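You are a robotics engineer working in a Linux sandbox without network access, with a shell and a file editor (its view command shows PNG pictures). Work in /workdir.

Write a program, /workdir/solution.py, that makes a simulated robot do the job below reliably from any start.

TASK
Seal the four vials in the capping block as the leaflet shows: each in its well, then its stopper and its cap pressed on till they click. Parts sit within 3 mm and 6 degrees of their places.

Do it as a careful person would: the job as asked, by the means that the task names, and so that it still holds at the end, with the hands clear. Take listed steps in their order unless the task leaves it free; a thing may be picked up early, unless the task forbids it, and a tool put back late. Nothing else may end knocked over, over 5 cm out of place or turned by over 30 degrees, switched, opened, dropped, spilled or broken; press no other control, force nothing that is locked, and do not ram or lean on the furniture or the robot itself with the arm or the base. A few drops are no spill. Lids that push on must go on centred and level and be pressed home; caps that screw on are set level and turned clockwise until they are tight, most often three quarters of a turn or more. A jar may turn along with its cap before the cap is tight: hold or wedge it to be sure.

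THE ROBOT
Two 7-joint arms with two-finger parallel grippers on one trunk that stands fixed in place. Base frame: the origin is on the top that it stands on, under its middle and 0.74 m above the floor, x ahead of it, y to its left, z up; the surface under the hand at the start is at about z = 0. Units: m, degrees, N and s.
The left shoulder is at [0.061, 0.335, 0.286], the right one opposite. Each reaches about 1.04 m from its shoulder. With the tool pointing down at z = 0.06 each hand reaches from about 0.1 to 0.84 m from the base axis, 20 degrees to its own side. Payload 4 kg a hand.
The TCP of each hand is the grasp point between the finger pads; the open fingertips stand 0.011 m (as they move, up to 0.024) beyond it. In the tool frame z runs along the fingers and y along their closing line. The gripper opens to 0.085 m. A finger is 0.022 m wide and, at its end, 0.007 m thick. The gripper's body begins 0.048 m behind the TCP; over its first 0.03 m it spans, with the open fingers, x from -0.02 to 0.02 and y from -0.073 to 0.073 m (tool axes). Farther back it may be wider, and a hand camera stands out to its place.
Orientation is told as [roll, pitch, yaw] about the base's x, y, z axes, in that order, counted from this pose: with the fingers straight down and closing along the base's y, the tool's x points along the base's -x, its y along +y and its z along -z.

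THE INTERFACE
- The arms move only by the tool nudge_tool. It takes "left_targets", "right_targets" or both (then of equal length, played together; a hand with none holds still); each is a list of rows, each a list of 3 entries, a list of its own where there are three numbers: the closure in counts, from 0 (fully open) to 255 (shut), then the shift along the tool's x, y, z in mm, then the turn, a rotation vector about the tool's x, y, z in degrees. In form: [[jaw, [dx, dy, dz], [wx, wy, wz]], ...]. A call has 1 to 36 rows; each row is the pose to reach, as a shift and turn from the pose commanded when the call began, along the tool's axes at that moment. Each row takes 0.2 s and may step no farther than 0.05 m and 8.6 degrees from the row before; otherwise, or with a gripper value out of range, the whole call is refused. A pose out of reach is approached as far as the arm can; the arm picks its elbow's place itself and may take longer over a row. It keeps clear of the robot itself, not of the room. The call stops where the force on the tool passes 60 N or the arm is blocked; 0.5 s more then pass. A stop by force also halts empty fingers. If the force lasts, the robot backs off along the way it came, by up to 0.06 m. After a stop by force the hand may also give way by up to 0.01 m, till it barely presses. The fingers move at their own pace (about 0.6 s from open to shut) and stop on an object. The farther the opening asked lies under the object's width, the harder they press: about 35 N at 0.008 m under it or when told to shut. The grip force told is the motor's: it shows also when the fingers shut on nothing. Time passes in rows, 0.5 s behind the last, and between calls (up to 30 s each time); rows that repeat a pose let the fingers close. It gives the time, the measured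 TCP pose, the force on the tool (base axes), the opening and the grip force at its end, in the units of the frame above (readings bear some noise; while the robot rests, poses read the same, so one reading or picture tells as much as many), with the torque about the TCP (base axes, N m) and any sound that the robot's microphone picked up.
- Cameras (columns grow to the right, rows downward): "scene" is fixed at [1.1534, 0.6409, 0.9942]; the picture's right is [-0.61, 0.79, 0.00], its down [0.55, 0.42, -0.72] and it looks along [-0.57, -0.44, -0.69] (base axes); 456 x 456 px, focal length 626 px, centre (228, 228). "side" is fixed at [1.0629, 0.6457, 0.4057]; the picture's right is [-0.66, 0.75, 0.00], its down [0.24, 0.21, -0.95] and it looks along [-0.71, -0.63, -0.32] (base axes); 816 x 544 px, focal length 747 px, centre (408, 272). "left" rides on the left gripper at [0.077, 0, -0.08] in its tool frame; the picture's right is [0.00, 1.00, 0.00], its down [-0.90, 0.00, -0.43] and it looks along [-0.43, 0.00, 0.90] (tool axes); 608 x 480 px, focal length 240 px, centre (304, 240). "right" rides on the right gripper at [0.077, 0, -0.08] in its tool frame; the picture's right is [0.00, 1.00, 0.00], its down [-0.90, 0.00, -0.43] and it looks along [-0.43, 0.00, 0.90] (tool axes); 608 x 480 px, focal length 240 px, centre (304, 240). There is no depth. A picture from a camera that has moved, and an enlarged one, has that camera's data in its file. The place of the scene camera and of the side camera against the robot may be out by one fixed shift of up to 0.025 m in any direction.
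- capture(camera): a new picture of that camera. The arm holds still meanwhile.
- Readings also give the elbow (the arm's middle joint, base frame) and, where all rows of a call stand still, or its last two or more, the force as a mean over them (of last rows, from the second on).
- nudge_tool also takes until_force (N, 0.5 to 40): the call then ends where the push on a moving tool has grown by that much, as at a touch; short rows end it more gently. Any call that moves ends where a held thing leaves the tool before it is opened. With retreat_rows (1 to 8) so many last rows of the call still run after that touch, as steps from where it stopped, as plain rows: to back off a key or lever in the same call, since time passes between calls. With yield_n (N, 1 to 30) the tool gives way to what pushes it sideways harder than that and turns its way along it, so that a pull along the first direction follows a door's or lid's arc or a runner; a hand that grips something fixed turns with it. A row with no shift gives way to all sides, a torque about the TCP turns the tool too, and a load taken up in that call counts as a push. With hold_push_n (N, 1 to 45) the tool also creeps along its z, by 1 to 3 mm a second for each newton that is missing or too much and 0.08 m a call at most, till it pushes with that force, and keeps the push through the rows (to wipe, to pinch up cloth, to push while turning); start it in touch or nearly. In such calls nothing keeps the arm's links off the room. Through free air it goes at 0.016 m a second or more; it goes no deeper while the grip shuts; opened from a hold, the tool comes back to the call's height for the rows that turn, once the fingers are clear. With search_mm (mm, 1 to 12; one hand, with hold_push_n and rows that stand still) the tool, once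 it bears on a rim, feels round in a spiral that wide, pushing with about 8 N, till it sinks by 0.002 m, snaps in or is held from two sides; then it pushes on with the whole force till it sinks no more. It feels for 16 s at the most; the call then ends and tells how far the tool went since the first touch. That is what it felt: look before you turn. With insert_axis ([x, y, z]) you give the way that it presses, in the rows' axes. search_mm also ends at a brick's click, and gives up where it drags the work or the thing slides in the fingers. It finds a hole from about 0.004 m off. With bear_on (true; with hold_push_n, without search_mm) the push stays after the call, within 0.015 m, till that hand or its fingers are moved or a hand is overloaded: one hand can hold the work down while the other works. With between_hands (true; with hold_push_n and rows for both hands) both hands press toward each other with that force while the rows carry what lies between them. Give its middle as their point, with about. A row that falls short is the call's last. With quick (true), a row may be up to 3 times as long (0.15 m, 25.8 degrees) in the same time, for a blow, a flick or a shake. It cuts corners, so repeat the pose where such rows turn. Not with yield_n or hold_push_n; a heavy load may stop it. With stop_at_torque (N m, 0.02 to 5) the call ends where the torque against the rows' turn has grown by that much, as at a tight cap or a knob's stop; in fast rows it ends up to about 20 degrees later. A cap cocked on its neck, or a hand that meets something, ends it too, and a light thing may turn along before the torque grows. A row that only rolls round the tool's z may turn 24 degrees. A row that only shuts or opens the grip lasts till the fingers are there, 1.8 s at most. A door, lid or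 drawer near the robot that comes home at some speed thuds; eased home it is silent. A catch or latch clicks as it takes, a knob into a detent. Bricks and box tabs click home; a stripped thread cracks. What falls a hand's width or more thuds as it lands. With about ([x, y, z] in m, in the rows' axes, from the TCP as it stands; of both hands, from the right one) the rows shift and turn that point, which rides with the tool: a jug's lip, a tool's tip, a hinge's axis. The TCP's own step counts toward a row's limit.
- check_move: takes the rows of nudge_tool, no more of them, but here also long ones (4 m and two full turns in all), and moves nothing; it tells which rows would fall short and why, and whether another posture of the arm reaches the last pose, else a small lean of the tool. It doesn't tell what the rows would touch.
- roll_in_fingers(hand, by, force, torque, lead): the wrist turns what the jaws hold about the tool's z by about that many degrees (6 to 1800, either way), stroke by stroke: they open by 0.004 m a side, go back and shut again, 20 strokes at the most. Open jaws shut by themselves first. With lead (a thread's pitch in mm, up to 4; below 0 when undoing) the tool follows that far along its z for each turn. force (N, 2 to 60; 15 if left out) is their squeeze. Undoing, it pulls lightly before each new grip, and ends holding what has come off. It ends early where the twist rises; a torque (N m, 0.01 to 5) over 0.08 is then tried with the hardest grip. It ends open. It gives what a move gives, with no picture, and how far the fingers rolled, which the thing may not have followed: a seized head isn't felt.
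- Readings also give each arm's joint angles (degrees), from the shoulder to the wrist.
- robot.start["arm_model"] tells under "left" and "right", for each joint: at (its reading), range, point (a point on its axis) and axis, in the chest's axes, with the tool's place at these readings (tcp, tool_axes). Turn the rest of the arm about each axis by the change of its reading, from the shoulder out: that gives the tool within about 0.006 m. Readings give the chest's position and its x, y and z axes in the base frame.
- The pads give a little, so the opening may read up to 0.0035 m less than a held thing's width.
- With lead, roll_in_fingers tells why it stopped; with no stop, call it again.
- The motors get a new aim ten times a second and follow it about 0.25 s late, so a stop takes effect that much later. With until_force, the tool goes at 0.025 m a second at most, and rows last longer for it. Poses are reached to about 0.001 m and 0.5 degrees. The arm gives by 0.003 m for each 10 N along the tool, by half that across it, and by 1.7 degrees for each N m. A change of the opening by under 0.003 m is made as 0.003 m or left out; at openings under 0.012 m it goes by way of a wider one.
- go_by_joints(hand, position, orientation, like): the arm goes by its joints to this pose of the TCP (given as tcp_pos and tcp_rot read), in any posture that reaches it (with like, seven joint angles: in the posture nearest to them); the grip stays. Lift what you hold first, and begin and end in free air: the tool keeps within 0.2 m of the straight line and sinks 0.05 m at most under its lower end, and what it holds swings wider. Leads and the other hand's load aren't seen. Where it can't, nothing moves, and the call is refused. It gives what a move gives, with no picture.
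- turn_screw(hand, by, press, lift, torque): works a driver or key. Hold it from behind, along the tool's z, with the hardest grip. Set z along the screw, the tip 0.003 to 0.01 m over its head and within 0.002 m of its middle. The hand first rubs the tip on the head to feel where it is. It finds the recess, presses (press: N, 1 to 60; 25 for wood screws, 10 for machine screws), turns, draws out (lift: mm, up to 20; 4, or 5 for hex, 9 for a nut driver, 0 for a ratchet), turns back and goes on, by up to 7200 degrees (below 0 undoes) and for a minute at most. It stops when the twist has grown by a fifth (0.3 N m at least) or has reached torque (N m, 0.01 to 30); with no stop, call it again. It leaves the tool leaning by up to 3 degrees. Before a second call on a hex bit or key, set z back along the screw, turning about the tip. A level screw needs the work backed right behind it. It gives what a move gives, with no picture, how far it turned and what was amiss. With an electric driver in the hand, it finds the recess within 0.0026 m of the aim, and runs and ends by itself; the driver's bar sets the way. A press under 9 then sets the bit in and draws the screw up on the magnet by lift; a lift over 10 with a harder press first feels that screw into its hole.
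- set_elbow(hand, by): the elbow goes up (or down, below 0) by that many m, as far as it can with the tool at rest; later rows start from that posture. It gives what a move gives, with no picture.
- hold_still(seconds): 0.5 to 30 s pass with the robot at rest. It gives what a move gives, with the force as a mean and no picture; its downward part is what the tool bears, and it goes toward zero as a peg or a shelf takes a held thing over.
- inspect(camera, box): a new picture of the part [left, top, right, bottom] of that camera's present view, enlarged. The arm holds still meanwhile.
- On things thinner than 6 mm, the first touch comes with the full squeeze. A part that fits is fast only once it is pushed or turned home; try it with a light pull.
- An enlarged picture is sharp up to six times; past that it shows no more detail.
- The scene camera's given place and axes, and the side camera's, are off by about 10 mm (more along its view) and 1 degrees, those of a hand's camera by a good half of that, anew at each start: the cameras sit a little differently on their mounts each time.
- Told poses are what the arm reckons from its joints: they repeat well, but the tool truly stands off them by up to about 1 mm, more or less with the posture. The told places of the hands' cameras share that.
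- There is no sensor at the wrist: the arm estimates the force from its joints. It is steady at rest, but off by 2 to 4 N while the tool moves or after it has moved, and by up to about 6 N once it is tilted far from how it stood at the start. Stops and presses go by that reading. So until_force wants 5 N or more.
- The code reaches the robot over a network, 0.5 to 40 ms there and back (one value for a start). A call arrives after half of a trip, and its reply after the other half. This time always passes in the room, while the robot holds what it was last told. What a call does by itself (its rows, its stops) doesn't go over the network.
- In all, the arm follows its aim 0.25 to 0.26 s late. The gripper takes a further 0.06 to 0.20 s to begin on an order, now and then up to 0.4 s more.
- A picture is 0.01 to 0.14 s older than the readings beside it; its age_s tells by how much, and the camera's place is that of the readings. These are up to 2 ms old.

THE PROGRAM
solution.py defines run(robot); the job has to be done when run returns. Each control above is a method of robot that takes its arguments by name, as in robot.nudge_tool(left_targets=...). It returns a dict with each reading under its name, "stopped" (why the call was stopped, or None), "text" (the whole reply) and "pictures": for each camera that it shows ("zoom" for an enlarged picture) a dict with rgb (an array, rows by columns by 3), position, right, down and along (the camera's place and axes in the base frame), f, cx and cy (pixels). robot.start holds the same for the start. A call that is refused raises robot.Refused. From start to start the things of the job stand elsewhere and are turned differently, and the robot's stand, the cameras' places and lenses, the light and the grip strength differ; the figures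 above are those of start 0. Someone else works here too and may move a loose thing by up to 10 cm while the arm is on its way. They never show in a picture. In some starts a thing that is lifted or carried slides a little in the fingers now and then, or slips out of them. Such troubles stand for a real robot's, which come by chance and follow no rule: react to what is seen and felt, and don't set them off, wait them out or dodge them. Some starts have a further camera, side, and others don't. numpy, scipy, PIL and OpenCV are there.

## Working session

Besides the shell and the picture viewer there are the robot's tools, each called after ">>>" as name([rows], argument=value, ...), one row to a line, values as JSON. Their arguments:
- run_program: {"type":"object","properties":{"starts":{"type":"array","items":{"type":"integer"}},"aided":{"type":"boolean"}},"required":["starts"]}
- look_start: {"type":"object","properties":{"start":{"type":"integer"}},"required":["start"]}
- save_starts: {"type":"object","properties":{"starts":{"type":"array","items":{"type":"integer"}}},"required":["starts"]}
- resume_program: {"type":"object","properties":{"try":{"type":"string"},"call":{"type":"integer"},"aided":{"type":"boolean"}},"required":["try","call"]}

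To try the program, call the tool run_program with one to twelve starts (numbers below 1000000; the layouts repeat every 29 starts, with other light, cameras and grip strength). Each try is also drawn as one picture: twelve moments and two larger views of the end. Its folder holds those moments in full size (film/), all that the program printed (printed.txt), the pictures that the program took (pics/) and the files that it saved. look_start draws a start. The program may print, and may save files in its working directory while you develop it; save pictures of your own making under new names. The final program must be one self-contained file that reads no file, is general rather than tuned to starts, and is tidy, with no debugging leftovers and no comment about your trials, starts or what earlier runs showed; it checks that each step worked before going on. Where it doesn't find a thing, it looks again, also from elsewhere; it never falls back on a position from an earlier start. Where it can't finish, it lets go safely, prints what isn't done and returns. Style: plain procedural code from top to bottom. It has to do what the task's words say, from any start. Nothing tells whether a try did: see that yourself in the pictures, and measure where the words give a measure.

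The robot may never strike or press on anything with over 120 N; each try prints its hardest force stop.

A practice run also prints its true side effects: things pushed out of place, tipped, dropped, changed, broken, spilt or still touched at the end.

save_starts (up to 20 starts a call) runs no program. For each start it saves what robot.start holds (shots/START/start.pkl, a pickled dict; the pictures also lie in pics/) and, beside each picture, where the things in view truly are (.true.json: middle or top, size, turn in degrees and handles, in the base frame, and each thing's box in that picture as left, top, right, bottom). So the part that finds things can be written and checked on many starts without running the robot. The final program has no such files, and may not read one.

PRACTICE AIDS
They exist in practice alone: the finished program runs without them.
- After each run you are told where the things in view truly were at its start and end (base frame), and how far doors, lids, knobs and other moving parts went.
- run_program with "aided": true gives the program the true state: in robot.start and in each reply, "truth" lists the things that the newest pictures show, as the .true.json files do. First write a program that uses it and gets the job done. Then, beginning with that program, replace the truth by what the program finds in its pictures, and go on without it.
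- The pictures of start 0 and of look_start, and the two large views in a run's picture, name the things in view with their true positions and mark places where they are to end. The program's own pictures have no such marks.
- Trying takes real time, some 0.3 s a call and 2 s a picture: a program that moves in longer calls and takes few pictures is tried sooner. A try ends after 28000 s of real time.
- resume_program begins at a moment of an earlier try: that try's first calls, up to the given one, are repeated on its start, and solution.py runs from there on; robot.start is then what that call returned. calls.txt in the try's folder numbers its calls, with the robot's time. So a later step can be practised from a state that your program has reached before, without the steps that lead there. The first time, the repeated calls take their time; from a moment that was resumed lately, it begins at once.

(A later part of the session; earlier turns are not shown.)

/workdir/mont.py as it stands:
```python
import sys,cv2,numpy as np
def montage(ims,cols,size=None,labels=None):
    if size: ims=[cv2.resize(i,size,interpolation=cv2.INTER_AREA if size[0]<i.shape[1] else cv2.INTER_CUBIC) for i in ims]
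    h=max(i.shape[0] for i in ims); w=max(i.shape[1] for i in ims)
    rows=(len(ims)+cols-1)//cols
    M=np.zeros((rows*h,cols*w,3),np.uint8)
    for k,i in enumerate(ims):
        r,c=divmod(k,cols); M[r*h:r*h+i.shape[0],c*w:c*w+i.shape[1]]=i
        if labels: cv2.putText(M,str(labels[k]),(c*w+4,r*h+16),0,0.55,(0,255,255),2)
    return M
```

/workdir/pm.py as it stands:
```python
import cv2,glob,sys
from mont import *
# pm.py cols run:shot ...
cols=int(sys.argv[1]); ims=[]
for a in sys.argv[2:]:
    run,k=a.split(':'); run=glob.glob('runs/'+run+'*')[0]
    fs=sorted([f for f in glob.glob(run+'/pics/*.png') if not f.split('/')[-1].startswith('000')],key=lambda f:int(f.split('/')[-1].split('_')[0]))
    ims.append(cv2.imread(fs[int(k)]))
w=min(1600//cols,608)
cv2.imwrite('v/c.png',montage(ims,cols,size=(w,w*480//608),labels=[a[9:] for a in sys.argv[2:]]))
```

```bash
cd /workdir && N=30 python3 an.py 029_start60 029_start86 | cut -c1-185 | sed -E 's/ +/ /g' | awk 'NR>7'; grep -c "check" runs/029_start76/log.txt; grep -E "PLAN" runs/029_start76/log.txt | cut -c1-75 | sed -n '1,4p;20,23p'; python3 pm.py 4 029_start60:21 029_start60:29 029_start86:41 029_start86:44 029_start78:31 029_start61:42 029_start63:70 029_start66:37
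```

```text
 221 s41 L141 #6 clear vial [0.05 0.432] None left -33 -75.00 135.00 13.18 [0.3 | AGAIN [ 0.5 -1.34] 0.24
 241 s45 L155 #7 clear vial [0.049 0.432] None left -33 -82.50 135.00 14.67 [0. | AGAIN [ 0.174 -0.174] 0.26
 262 s49 L169 #8 clear vial [0.049 0.432] None left -33 -82.50 135.00 16.17 [0. | AGAIN [ 0.104 -0.625] 0.27
 283 s53 L183 #9 clear vial [0.048 0.433] None left -33 -60.00 135.00 17.46 [0. | AGAIN [ 0.94 -1.63] 0.36
 451 s83 L343 #15 orange stopper [0.244 0.198] 0 right 0 -112.50 -105.00 0.75 [0 | INHAND right 0.25 0.50 0.50 TRUE [-0.7 0.3 -1. ] tilt 4
 454 s84 L349 #15 orange stopper [0.244 0.198] 0 right 0 -112.50 -105.00 0.75 [0 | INHAND right -0.50 0.39 0.37 TRUE [-0.1 -0.3 -1.6] tilt 4
 457 s85 L354 #15 orange stopper [0.244 0.198] 0 right 0 -112.50 -105.00 0.75 [0 | INHAND right -0.50 0.52 0.50 TRUE [-0.1 0.6 -1. ] tilt 4
 490 s92 L399 #17 black stopper [0.174 0.275] 2 right -12 -157.50 -165.00 1.14 [ | AGAIN [ 1.61 -2.73] 0.05
 503 s96 L413 #18 black stopper [0.239 0.299] 2 right 0 -172.50 -165.00 0.36 [ 0 | AGAIN [-1.07 1.37] 0.64
runs/029_start86 plans 16 checks 0 stock 7 cpu 55
 2 s L5 | UNTWISTED right 5.40 [ -4.9 2.3 -4.9 88.8 0.3 88.9 119.9]
 179 s30 L119 #3 amber vial [0.249 0.209] 2 right 0 -112.50 -97.50 1.44 [0.12 0 | AGAIN [ 3.49 -3.49] 0.10
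 231 s41 L173 #6 clear vial [0.24 0.12] 3 right -12 -127.50 142.50 2.82 [0.109 | PICK clear vial [0.24 0.12] None
 240 s44 L183 #7 clear vial [0.241 0.12 ] 3 right -24 -180.00 127.50 3.33 [0.10 | PICK clear vial [0.241 0.12 ] None
 267 s51 L210 #8 clear vial [0.24 0.12] 3 right 24 -112.50 -97.50 3.76 [0.109 0 | INHAND right 2.75 0.49 0.41 TRUE [-3.2 -0. 6.1] tilt 0
 267 s51 L211 #8 clear vial [0.24 0.12] 3 right 24 -112.50 -97.50 3.76 [0.109 0 | LOWER right 4.39
 337 s64 L288 #11 black stopper [ 0.133 -0.162] 1 left 0 97.50 105.00 1.18 [0.13 | INHAND left -0.25 0.48 0.47 TRUE [ 0.2 0.1 -1. ] tilt 5
 341 s65 L294 #11 black stopper [ 0.133 -0.162] 1 left 0 97.50 105.00 1.18 [0.13 | INHAND left -1.00 0.41 0.36 TRUE [-0.2 -0.6 -1.1] tilt 5
 345 s66 L299 #11 black stopper [ 0.133 -0.162] 1 left 0 97.50 105.00 1.18 [0.13 | INHAND left -0.75 0.54 0.50 TRUE [-0.3 -0.7 -0.8] tilt 5
 346 s67 L303 #11 black stopper [ 0.133 -0.162] 1 left 0 97.50 105.00 1.18 [0.13 | INHAND left -0.75 0.54 0.51 TRUE [-0.3 -0.7 -0.8] tilt 5
 347 s68 L307 #11 black stopper [ 0.133 -0.162] 1 left 0 97.50 105.00 1.18 [0.13 | INHAND left -0.75 0.55 0.52 TRUE [-0.3 -0.6 -0.8] tilt 5
 375 s72 L334 #12 orange stopper [0.373 0.029] 3 right -12 -120.00 157.50 1.75 [ | INHAND right 1.50 0.58 0.39 TRUE [-0.9 -0.1 2.8] tilt 1
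 484 s89 L451 #16 red cap [ 0.181 -0.313] 1 left -12 142.50 142.50 1.69 [0.133 0 | INHAND left -2.50 0.50 0.16 TRUE [-0.2 0.4 -2.2] tilt 1
0
  PLAN clear vial [0.321 0.133] 3 left 0 -105.00 -135.00 0.74 [ 0.209 -0.07
  PLAN clear vial [0.225 0.286] 0 right 0 -105.00 -105.00 1.02 [0.208 0.134
  PLAN amber vial [0.028 0.166] 1 right 0 -37.50 -60.00 1.11 [0.21  0.064]
  PLAN amber vial [0.263 0.365] 1 right 12 -45.00 -67.50 1.97 [0.21  0.064]
  PLAN amber vial [0.263 0.365] 2 right -12 52.50 -60.00 2.61 [ 0.21  -0.00
  PLAN amber vial [0.263 0.365] 2 right -12 142.50 -97.50 2.62 [ 0.21  -0.0
  PLAN amber vial [0.263 0.365] 2 right -12 52.50 -97.50 2.63 [ 0.21  -0.00
  PLAN amber vial [0.263 0.365] 2 right -12 142.50 120.00 2.63 [ 0.21  -0.0
```

View /workdir/v/c.png

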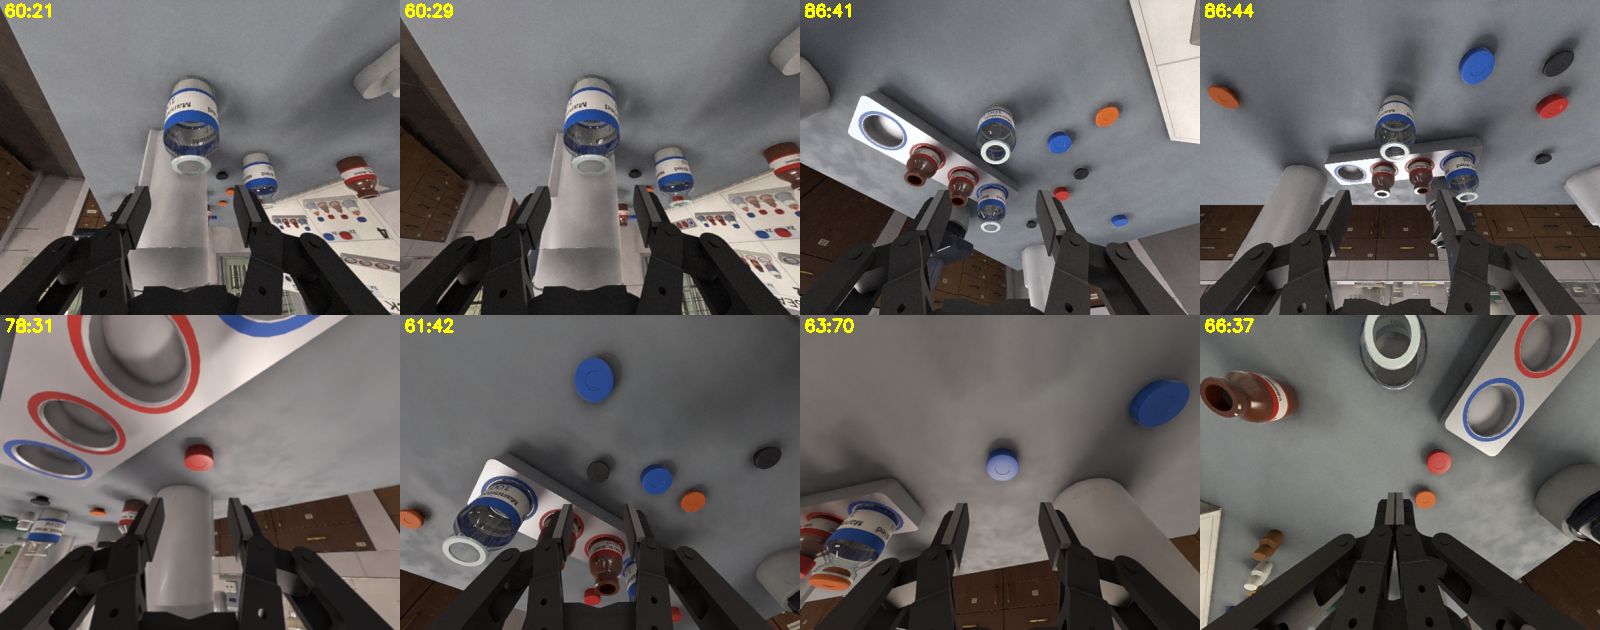

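```bash
cd /workdir && cat build.sh && wc -l src/* && cat src/a_head.py src/a2*.py
```

```text
#!/bin/bash
cd /workdir
cat src/a_head.py src/a2.py src/b_plan.py src/c_move.py src/d_see.py src/d2.py src/e_job.py > v/full.py
if [ "$1" = final ]; then grep -v -E "^\s*log\(" v/full.py > solution.py; else cat v/full.py src/y_log.py > solution.py; fi
python3 -c "import ast;ast.parse(open('solution.py').read())" && wc -l solution.py
   39 src/a2.py
   60 src/a_head.py
  518 src/b_plan.py
  172 src/c_move.py
   75 src/d2.py
  252 src/d_see.py
  473 src/e_job.py
   43 src/y_log.py
  140 src/z_aided.py
   49 src/z_data.py
   34 src/z_drill.py
   31 src/z_margin.py
   10 src/z_wall.py
 1896 total
"""Seal four vials in the capping block: first the vials, then the stoppers, then the caps."""
import itertools

import cv2
import numpy as np
from scipy import ndimage
from scipy.optimize import least_squares, minimize
from scipy.spatial import ConvexHull
from scipy.spatial.transform import Rotation

# ---------------------------------------------------------------- the job (metres, degrees, newtons)

# hold: the height at which a part is gripped; profile: its outline as (radius, z), from the foot up.
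PARTS = {
    'clear vial': dict(role='vial', ring='blue', radius=0.0245, height=0.088, hold=0.060,
                       profile=((0.0245, 0), (0.0245, 0.066), (0.014, 0.077), (0.016, 0.088))),
    'amber vial': dict(role='vial', ring='red', radius=0.0210, height=0.070, hold=0.052,
                       profile=((0.021, 0), (0.021, 0.048), (0.012, 0.059), (0.0138, 0.070))),
    'orange stopper': dict(role='stopper', ring='blue', radius=0.0155, height=0.012, hold=0.0060,
                           profile=((0.0105, 0), (0.0105, 0.008), (0.0153, 0.008), (0.0153, 0.012))),
    'black stopper': dict(role='stopper', ring='red', radius=0.0135, height=0.012, hold=0.0060,
                          profile=((0.0088, 0), (0.0088, 0.008), (0.0133, 0.008), (0.0133, 0.012))),
    'blue cap': dict(role='cap', ring='blue', radius=0.0180, height=0.014, hold=0.0035,
                     profile=((0.0175, 0), (0.0175, 0.014))),
    'red cap': dict(role='cap', ring='red', radius=0.0160, height=0.014, hold=0.0035,
                    profile=((0.0154, 0), (0.0154, 0.014))),
}
ROLES = ('vial', 'stopper', 'cap')
WELLS = ((-0.102, 'blue'), (-0.034, 'red'), (0.034, 'red'), (0.102, 'blue'))
RINGS = {'blue': (0.0272, 0.0312), 'red': (0.0237, 0.0277)}
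MOUTH_Z = {'blue': 0.094, 'red': 0.076}
BLOCK_HALF = np.array([0.14, 0.038])
BLOCK_TOP, WELL_FLOOR = 0.026, 0.006

# ---------------------------------------------------------------- the robot

HANDS = ('left', 'right')
SIDE = {'left': -1, 'right': 1}
BASE = {'left': np.array([0.06, 0.33]), 'right': np.array([0.06, -0.33])}
SHOULDER_Z, UPPER_ARM, FOREARM, WRIST_TO_TCP = 0.2858, 0.4208, 0.3143, 0.3095
JOINT_LOW = np.array([-165, -6, 14, -80, -100, -166])
JOINT_HIGH = np.array([165, 110, 142, 80, 110, 166])
TOOL_DOWN = np.diag([-1.0, 1.0, -1.0])
UP = np.array([0.0, 0.0, 1.0])
HIGH_Z = 0.35
YAWS = np.arange(-180, 180, 7.5)
TILTS = (0, 12, -12, 24, -24, 33, -33)
CAMERA_PLACE = np.array([0.077, 0.0, -0.080])
LOOK_OFFSET = np.array([0.010, 0.0, 0.080])
MOUNT_PLAY = np.array([0.007, 0.007, 0.012, 0.012, 0.012, 0.012, 0.006])

FIRST_STOP = (22, 0.31)
OTHER_STOPS = ((-45, 0.33), (-100, 0.30), (62, 0.30), (-150, 0.30), (20, 0.55))

state = {}


class Stuck(Exception):
    """The job cannot go on."""


# ---------------------------------------------------------------- how things look
# trait: the mix of log colours in which a thing stands out; on, off: circles (radius, z) on it and beside it;
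# least: the share of such a circle that has to stand out; edges: circles (radius, z, half) where its outline
# is sharp; red, hue, shade, mottle: the bounds of its colour.

BLUE, RED, PALE = np.array([-1, 0, 1]), np.array([1, -0.5, -0.5]), np.ones(3) / 3
ALL, NEAR, FAR = 0, 1, -1
ANY = (-np.inf, np.inf)
LOOKS = {
    'clear vial': dict(trait=PALE / 0.3, on=(0.0133, 0.088), off=((0.0195, 0.088), (0.007, 0.088)), hollow=True,
                       edges=((0.016, 0.088, ALL), (0.0108, 0.088, ALL)),
                       bands=tuple((0.0245, z, NEAR) for z in (0.0225, 0.0265, 0.0505, 0.0625)),
                       paint=BLUE / 0.4, painted=(0, 1, 0, 1, 0),
                       least=0.62, red=(-0.2, 0.2), hue=ANY, shade=(0.25, 1.0), mottle=0.15),
    'amber vial': dict(trait=RED / 0.3, on=(0.015, 0.048), off=((0.027, 0.060), (0.027, 0.002)),
                       edges=((0.01375, 0.070, ALL), (0.009, 0.070, ALL), (0.0208, 0.045, FAR)),
                       bands=tuple((0.021, z, NEAR) for z in (0.022, 0.0245, 0.0375, 0.044)), painted=(1, 1, 0, 1, 1),
                       least=0.86, red=(0.18, 0.85), hue=(0.05, 0.42), shade=(-1.1, -0.15), mottle=0.6),
    'orange stopper': dict(trait=RED / 0.5, on=(0.0115, 0.012), off=((0.0195, 0.012), (0.0195, 0.005)),
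                           edges=((0.0151, 0.012, FAR), (0.0151, 0.008, NEAR)),
                           least=0.86, red=(0.5, 1.3), hue=(0.2, 0.42), shade=(-0.35, 0.3), mottle=0.12),
    'black stopper': dict(trait=-PALE / 0.25, on=(0.0100, 0.012), off=((0.0170, 0.012), (0.0170, 0.005)),
                          edges=((0.0131, 0.012, FAR), (0.0131, 0.008, NEAR)),
                          least=0.86, red=(-0.17, 0.17), hue=ANY, shade=(-0.95, -0.3), mottle=0.1, sharp=0.6),
    'blue cap': dict(trait=BLUE / 0.5, on=(0.014, 0.014), off=((0.022, 0.014), (0.022, 0)),
                     edges=((0.0173, 0.014, FAR), (0.0173, 0, NEAR)),
                     least=0.86, red=(-1.2, -0.25), hue=ANY, shade=(-0.45, 0.4), mottle=0.15),
    'red cap': dict(trait=RED / 0.5, on=(0.012, 0.014), off=((0.020, 0.014), (0.020, 0)),
                    edges=((0.0152, 0.014, FAR), (0.0152, 0, NEAR)),
                    least=0.86, red=(0.3, 1.6), hue=(-0.15, 0.15), shade=(-0.55, 0.4), mottle=0.15),
    'blue ring': dict(trait=BLUE / 0.3, on=(0.0292, 0.026), off=((0.0345, 0.026), (0.023, 0.026)), hollow=True,
                      edges=((0.0274, 0.026, ALL), (0.0313, 0.026, ALL)),
                      least=0.35, red=ANY, hue=ANY, shade=ANY, mottle=1),
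    'red ring': dict(trait=RED / 0.3, on=(0.0257, 0.026), off=((0.031, 0.026), (0.020, 0.026)), hollow=True,
                     edges=((0.0240, 0.026, ALL), (0.0277, 0.026, ALL)),
                     least=0.35, red=ANY, hue=ANY, shade=ANY, mottle=1),
}
RING_KINDS = ('blue ring', 'red ring')
```

```bash
cd /workdir && cat src/d_see.py
```

```text
# ---------------------------------------------------------------- seeing

def log_colours(rgb):
    """The log colours of a picture, freed of its cast and exposure: most of what is bright in it is grey."""
    rgb = cv2.GaussianBlur(rgb.astype(np.float32), (0, 0), 0.6)
    pixels = rgb[:len(rgb) * 3 // 5:4, ::4].reshape(-1, 3)
    level = pixels.mean(1)
    bright = pixels[level >= np.median(level)] + 1
    cast = np.median(bright / bright.mean(1, keepdims=True), 0)
    return np.log(rgb * np.clip(115 / (np.median(level) + 1), 0.8, 2) / cast + 12)


def snapshot(robot, hand):
    """A new view from a hand's camera. Its place is taken from the TCP's, so that eye and hand share one frame."""
    picture, (place, axes) = robot.capture(camera=hand)['pictures'][hand], tool(hand)
    log('shot', hand, picture)
    return dict(hand=hand, colours=log_colours(picture['rgb']), place=place + axes @ CAMERA_PLACE, f=picture['f'],
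                axes=np.stack([picture[axis] for axis in ('right', 'down', 'along')], 1).astype(float),
                centre=np.array([picture['cx'], picture['cy']]) - 0.5)


def camera(view):
    """The place, axes and focal length of a view's camera, corrected for how it sits on its mount."""
    mount = state['mount'][view['hand']]
    return (view['place'] + view['axes'] @ mount[:3], view['axes'] @ cv2.Rodrigues(mount[3:6])[0],
            view['f'] * (1 + mount[6]))


def project(view, points):
    place, axes, f = camera(view)
    d = (points - place) @ axes
    return view['centre'] + f * d[..., :2] / np.maximum(d[..., 2:], 0.01)


def on_level(view, pixel, z):
    """Where the ray through a pixel meets a level plane."""
    place, axes, f = camera(view)
    ray = axes @ np.r_[(pixel - view['centre']) / f, 1]
    return place[:2] + ray[:2] * (z - place[2]) / ray[2]


def in_sight(view, points):
    """Whether points lie in the picture, and not in the wedge that the gripper fills."""
    u, v = np.moveaxis((project(view, points) - view['centre']) / view['centre'], -1, 0)
    return (np.abs(u) < 0.97) & (v > -0.96) & (v < 0.17 + 0.55 * np.abs(u))


def sample(view, points):
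    """The log colours that are seen at points in the room."""
    pixels = project(view, points).reshape(-1, 2).T[::-1]
    channels = [ndimage.map_coordinates(view['colours'][..., k], pixels, order=1, mode='nearest') for k in range(3)]
    return np.stack(channels, -1).reshape(points.shape)


def outline(view, circles, centre, count=48):
    """Points and outward normals of the edges that a round thing shows to a view."""
    points, normals = [], []
    for radius, z, half in circles:
        ring = centre + radius * spokes(count) + z * UP
        shown = np.sign(np.sum((camera(view)[0] - ring) * spokes(count), 1)) != -half
        points.append(ring[shown])
        normals.append(spokes(count)[shown])
    return np.concatenate(points), np.concatenate(normals)


def edge_strength(view, points, normals):
    """How strongly the colour changes across each point of an outline, from 0 to 1."""
    across = 0.7 * normals * np.linalg.norm(points - view['place'], axis=-1, keepdims=True) / view['f']
    change = np.linalg.norm(sample(view, points + across) - sample(view, points - across), axis=-1)
    return change / (change + 0.3)


def best_shift(view, points, normals, reach, weights=None):
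    """The level shift that lays an outline best on the edges in a view, and how well it then lies."""
    shift, step = np.zeros(3), min(reach / 3, 0.6 * np.linalg.norm(points[0] - view['place']) / view['f'])
    for _ in range(3):
        ticks = np.arange(-np.ceil(reach / step), np.ceil(reach / step) + 1) * step
        shifts = shift + np.stack(np.meshgrid(ticks, ticks, 0), -1).reshape(-1, 3)
        fit = np.average(edge_strength(view, points + shifts[:, None], normals), 1, weights)
        shift, reach, step = shifts[fit.argmax()], step, step / 3
    return shift[:2], fit.max()


def pinpoint(view, kind, at, reach, rest=0.0):
    """The exact [x, y] of a thing that stands at the height rest near a place, and how well its edges fit."""
    shift, fit = best_shift(view, *outline(view, LOOKS[kind]['edges'], np.r_[at, rest]), reach)
    return at + shift, fit


def round_patches(view, look):
    """The places on the bench where a view shows a round patch of a look's size and trait."""
    place, axes, f = camera(view)
    cell, size = max(place[2], 0.2) / 220, 640
    corner = place[:2] + 0.25 * place[2] * axes[:2, 2] / np.hypot(*axes[:2, 2]) - size * cell / 2
    lens = np.array([[f, 0, view['centre'][0]], [0, f, view['centre'][1]], [0, 0, 1]])
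    trait, pad = view['colours'] @ look['trait'].astype(np.float32), int(0.04 / cell) + 1
    rings = []
    for radius, z in (look['on'], *look['off']):
        plane = np.stack([[0, cell, 0], [cell, 0, 0], np.r_[corner, z] - place], 1)
        plan = cv2.warpPerspective(trait, lens @ axes.T @ plane, (size, size), borderMode=cv2.BORDER_REPLICATE,
                                   flags=cv2.INTER_LINEAR | cv2.WARP_INVERSE_MAP)
        offsets = np.rint(radius * spokes(16)[:, :2] / cell).astype(int) + pad
        rings.append([plan[i:size - 2 * pad + i, j:size - 2 * pad + j] for i, j in offsets])
    beside = np.maximum if look.get('hollow') else np.minimum
    score = sum(np.clip(on - beside(a, b), 0, 1) for on, a, b in zip(*rings)) / 16
    score = cv2.GaussianBlur(score, (0, 0), 0.0015 / cell)
    peaks = np.argwhere((score > look['least']) & (score == ndimage.maximum_filter(score, int(0.03 / cell))))
    return corner + (peaks + pad) * cell


def has_colours(view, kind, at, rest=0.0):
    """Whether what stands at a place is coloured as a kind of thing, against a plain ground."""
    look, centre = LOOKS[kind], np.r_[at, rest]
    radius, z = look['on']
    on = sample(view, centre + z * UP + (radius if look.get('hollow') else radius - 0.002) * spokes(16))
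    wide = max(circle[0] for circle in look['edges']) + 0.012
    around = np.median(sample(view, outline(view, ((wide, 0, NEAR), (wide, z, FAR)), centre, 24)[0]), 0)
    colour = np.median(on[np.argsort(on @ look['trait'])[5:]], 0)
    r, g, b = np.exp(colour)
    found = dict(red=colour @ RED, hue=(g - b) / max(r - b, 1), shade=(colour - around) @ PALE)
    return (all(look[name][0] < value < look[name][1] for name, value in found.items())
            and np.std(on @ PALE) < look['mottle'] and abs(around @ BLUE) < 0.25 and around @ PALE > 3.9)


def spot(view, kinds, sharp=0.42):
    """Sightings of things of these kinds that stand on the bench."""
    sightings = []
    for kind in kinds:
        z, found = LOOKS[kind]['edges'][0][1], []
        for at in round_patches(view, LOOKS[kind]):
            if in_sight(view, np.r_[at, z]) and has_colours(view, kind, at):
                at, fit = pinpoint(view, kind, at, 0.012 if kind == 'amber vial' else 0.005)
                if fit > sharp and has_colours(view, kind, at) and all(np.hypot(*(at - a)) > 0.02 for a in found):
                    found.append(at)
                    blur = 0.0003 + 0.002 * np.sum((np.r_[at, z] - view['place']) ** 2) / (view['place'][2] - z)
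                    pixel = project(view, np.r_[at, z])
                    sightings.append(dict(view=view, kind=kind, z=z, pixel=pixel, blur=blur, fit=fit))
    return sightings


def places_of(sightings):
    """Where each sighting puts its thing, and their weighted mean."""
    places = np.array([on_level(s['view'], s['pixel'], s['z']) for s in sightings])
    return places, np.average(places, 0, [s['blur'] ** -2 for s in sightings])


def gather(sightings, tolerance):
    """Sightings grouped by the thing that they show, the best attested first."""
    groups = []
    for sighting in sorted(sightings, key=lambda s: s['blur']):
        at = places_of([sighting])[1]
        fitting = [g for g in groups if g['kind'] == sighting['kind'] and np.hypot(*(g['at'] - at)) < tolerance
                   and all(s['view'] is not sighting['view'] for s in g['seen'])]
        if not fitting:
            groups.append(dict(kind=sighting['kind'], at=at, seen=[]))
        group = min(fitting or groups[-1:], key=lambda g: np.hypot(*(g['at'] - at)))
        group['seen'].append(sighting)
        group['at'] = places_of(group['seen'])[1]
    return sorted(groups, key=lambda g: -sum(s['blur'] ** -0.5 for s in g['seen']))


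def block_among(groups):
    """The [x, y, yaw] of the block that fits the rings best, and which group is which well's ring."""
    rings, best = [g for g in groups if g['kind'].endswith('ring')], (None, {})
    for a, b in itertools.permutations(rings, 2):
        along = (b['at'] - a['at']) / max(np.hypot(*(b['at'] - a['at'])), 1e-6)
        for offset, _ in WELLS[:2]:
            centre = a['at'] - offset * along
            wells = {index: g for index, (x, ring) in enumerate(WELLS) for g in rings[::-1]
                     if g['kind'] == ring + ' ring' and np.hypot(*(centre + x * along - g['at'])) < 0.012}
            if len(wells) > 1 and sum(len(g['seen']) for g in wells.values()) > sum(len(g['seen']) for g in best[1].values()):
                along, centre = np.polyfit([WELLS[index][0] for index in wells], [g['at'] for g in wells.values()], 1)
                best = np.r_[centre, np.degrees(np.arctan2(along[1], along[0]))], wells
                along = along / np.hypot(*along)
    return best


def calibrate(hands, sightings, tolerances):
    """Find how the cameras of these hands sit, so that their views agree and the wells lie their pitch apart."""
    for tolerance in tolerances:
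        groups = gather([s for s in sightings if s['view']['hand'] in hands], tolerance)
        wells = block_among(groups)[1]

        def misfit(mounts):
            state['mount'].update(zip(hands, mounts.reshape(-1, 7) * MOUNT_PLAY))
            errors = [mounts]
            for group in groups:
                places, group['at'] = places_of(group['seen'])
                errors += [(place - group['at']) / s['blur'] * 2 for place, s in zip(places, group['seen'])]
            errors += [[(np.hypot(*(wells[i]['at'] - wells[j]['at'])) - abs(WELLS[i][0] - WELLS[j][0])) / 0.0003]
                       for i, j in itertools.combinations(wells, 2)]
            return np.concatenate(errors)

        start = np.concatenate([state['mount'][hand] / MOUNT_PLAY for hand in hands])
        misfit(least_squares(misfit, start, loss='soft_l1', max_nfev=25).x)


def convincing(group, views):
    """Whether a thing showed, with sharp edges, in enough of the views that should have shown it."""
    top = np.r_[group['at'], group['seen'][0]['z']]
    chances = sum(in_sight(view, top) and np.hypot(*(view['place'] - top)[:2]) < 0.45
                  and not hidden(view['place'], top, skip=top[:2]) for view in views)
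    return (len(group['seen']) > max(1, 0.4 * chances)
            and np.mean([s['fit'] for s in group['seen']]) > LOOKS[group['kind']].get('sharp', 0))


def find_well(view, well):
    """The middle of a well as the rings in a close view place it, or None if the block is not where it was."""
    (place, axes), balls = tool(view['hand']), load_balls(state['load'][view['hand']])
    balls = np.c_[place + balls[:, :3] @ axes.T, balls[:, 3] + 0.005]
    rings = [LOOKS[ring + ' ring'] for _, ring in WELLS]
    edges = [outline(view, ring['edges'], np.r_[well_place(index), 0]) for index, ring in enumerate(rings)]
    points, normals = np.concatenate(edges, 1)
    shown = in_sight(view, points) & ~hidden(view['place'], points, balls=balls)
    if shown.sum() < 15:
        return None
    nearness = (0.05 + np.linalg.norm(points[:, :2] - well_place(well), axis=1)) ** -2
    shift, fit = best_shift(view, points[shown], normals[shown], 0.004, nearness[shown])
    points, onto = points + np.r_[shift, 0], np.tile(np.repeat([0.002, -0.002], 48), 4)[:, None] * normals
    traits = np.repeat([ring['trait'] for ring in rings], 96, 0)
    coloured = np.sum((sample(view, points + onto) - sample(view, points - onto)) * traits, 1) > 0.5
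    log('rings', shift * 1000, fit, shown.sum(), coloured[shown].mean())
    return well_place(well) + shift if fit > 0.42 and coloured[shown].mean() > 0.62 else None


def find_top(view, kind, near):
    """The middle of a part that sits in a well near a place, or None if the view does not show it there."""
    at, fit = pinpoint(view, kind, near, 0.0015, seat_of(kind)[0] - (0.001 if stage_of(kind) else 0))
    log('top', kind, (at - near) * 1000, fit)
    return at if fit > 0.4 else None


def sense_slide(view):
    """Follow the held part as it slides along the fingers. Tells whether it still looks as it did when it was taken."""
    load, (place, axes) = state['load'][view['hand']], tool(view['hand'])
    look, reach = LOOKS[load['kind']], 0.009 if stage_of(load['kind']) else 0.028
    points, normals = outline(view, look['edges'][:2] + look.get('bands', ()), place + axes @ load['foot'])
    free = np.abs(normals @ axes[:, 1]) < 0.75
    slides = np.arange(-0.009, reach, 0.00025) if 'fit' in load else np.arange(-0.003, 0.003, 0.00025)
    shifts = (load.get('bias', 0) + slides)[:, None, None] * axes[:, 2]
    fits = edge_strength(view, points[free] + shifts, normals[free]).mean(1)
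    slid, fit, unmoved = slides[fits.argmax()], fits.max(), fits[np.abs(slides).argmin()]
    log('inhand', view['hand'], slid * 1000, fit, unmoved)
    if 'fit' not in load:
        load.update(fit=fit, bias=slid)
    elif fit < 0.6 * load['fit']:
        return False
    elif abs(slid) > 0.0015 and fit > unmoved + 0.05:
        load['foot'] = load['foot'] + [0, 0, slid]
    return True
```

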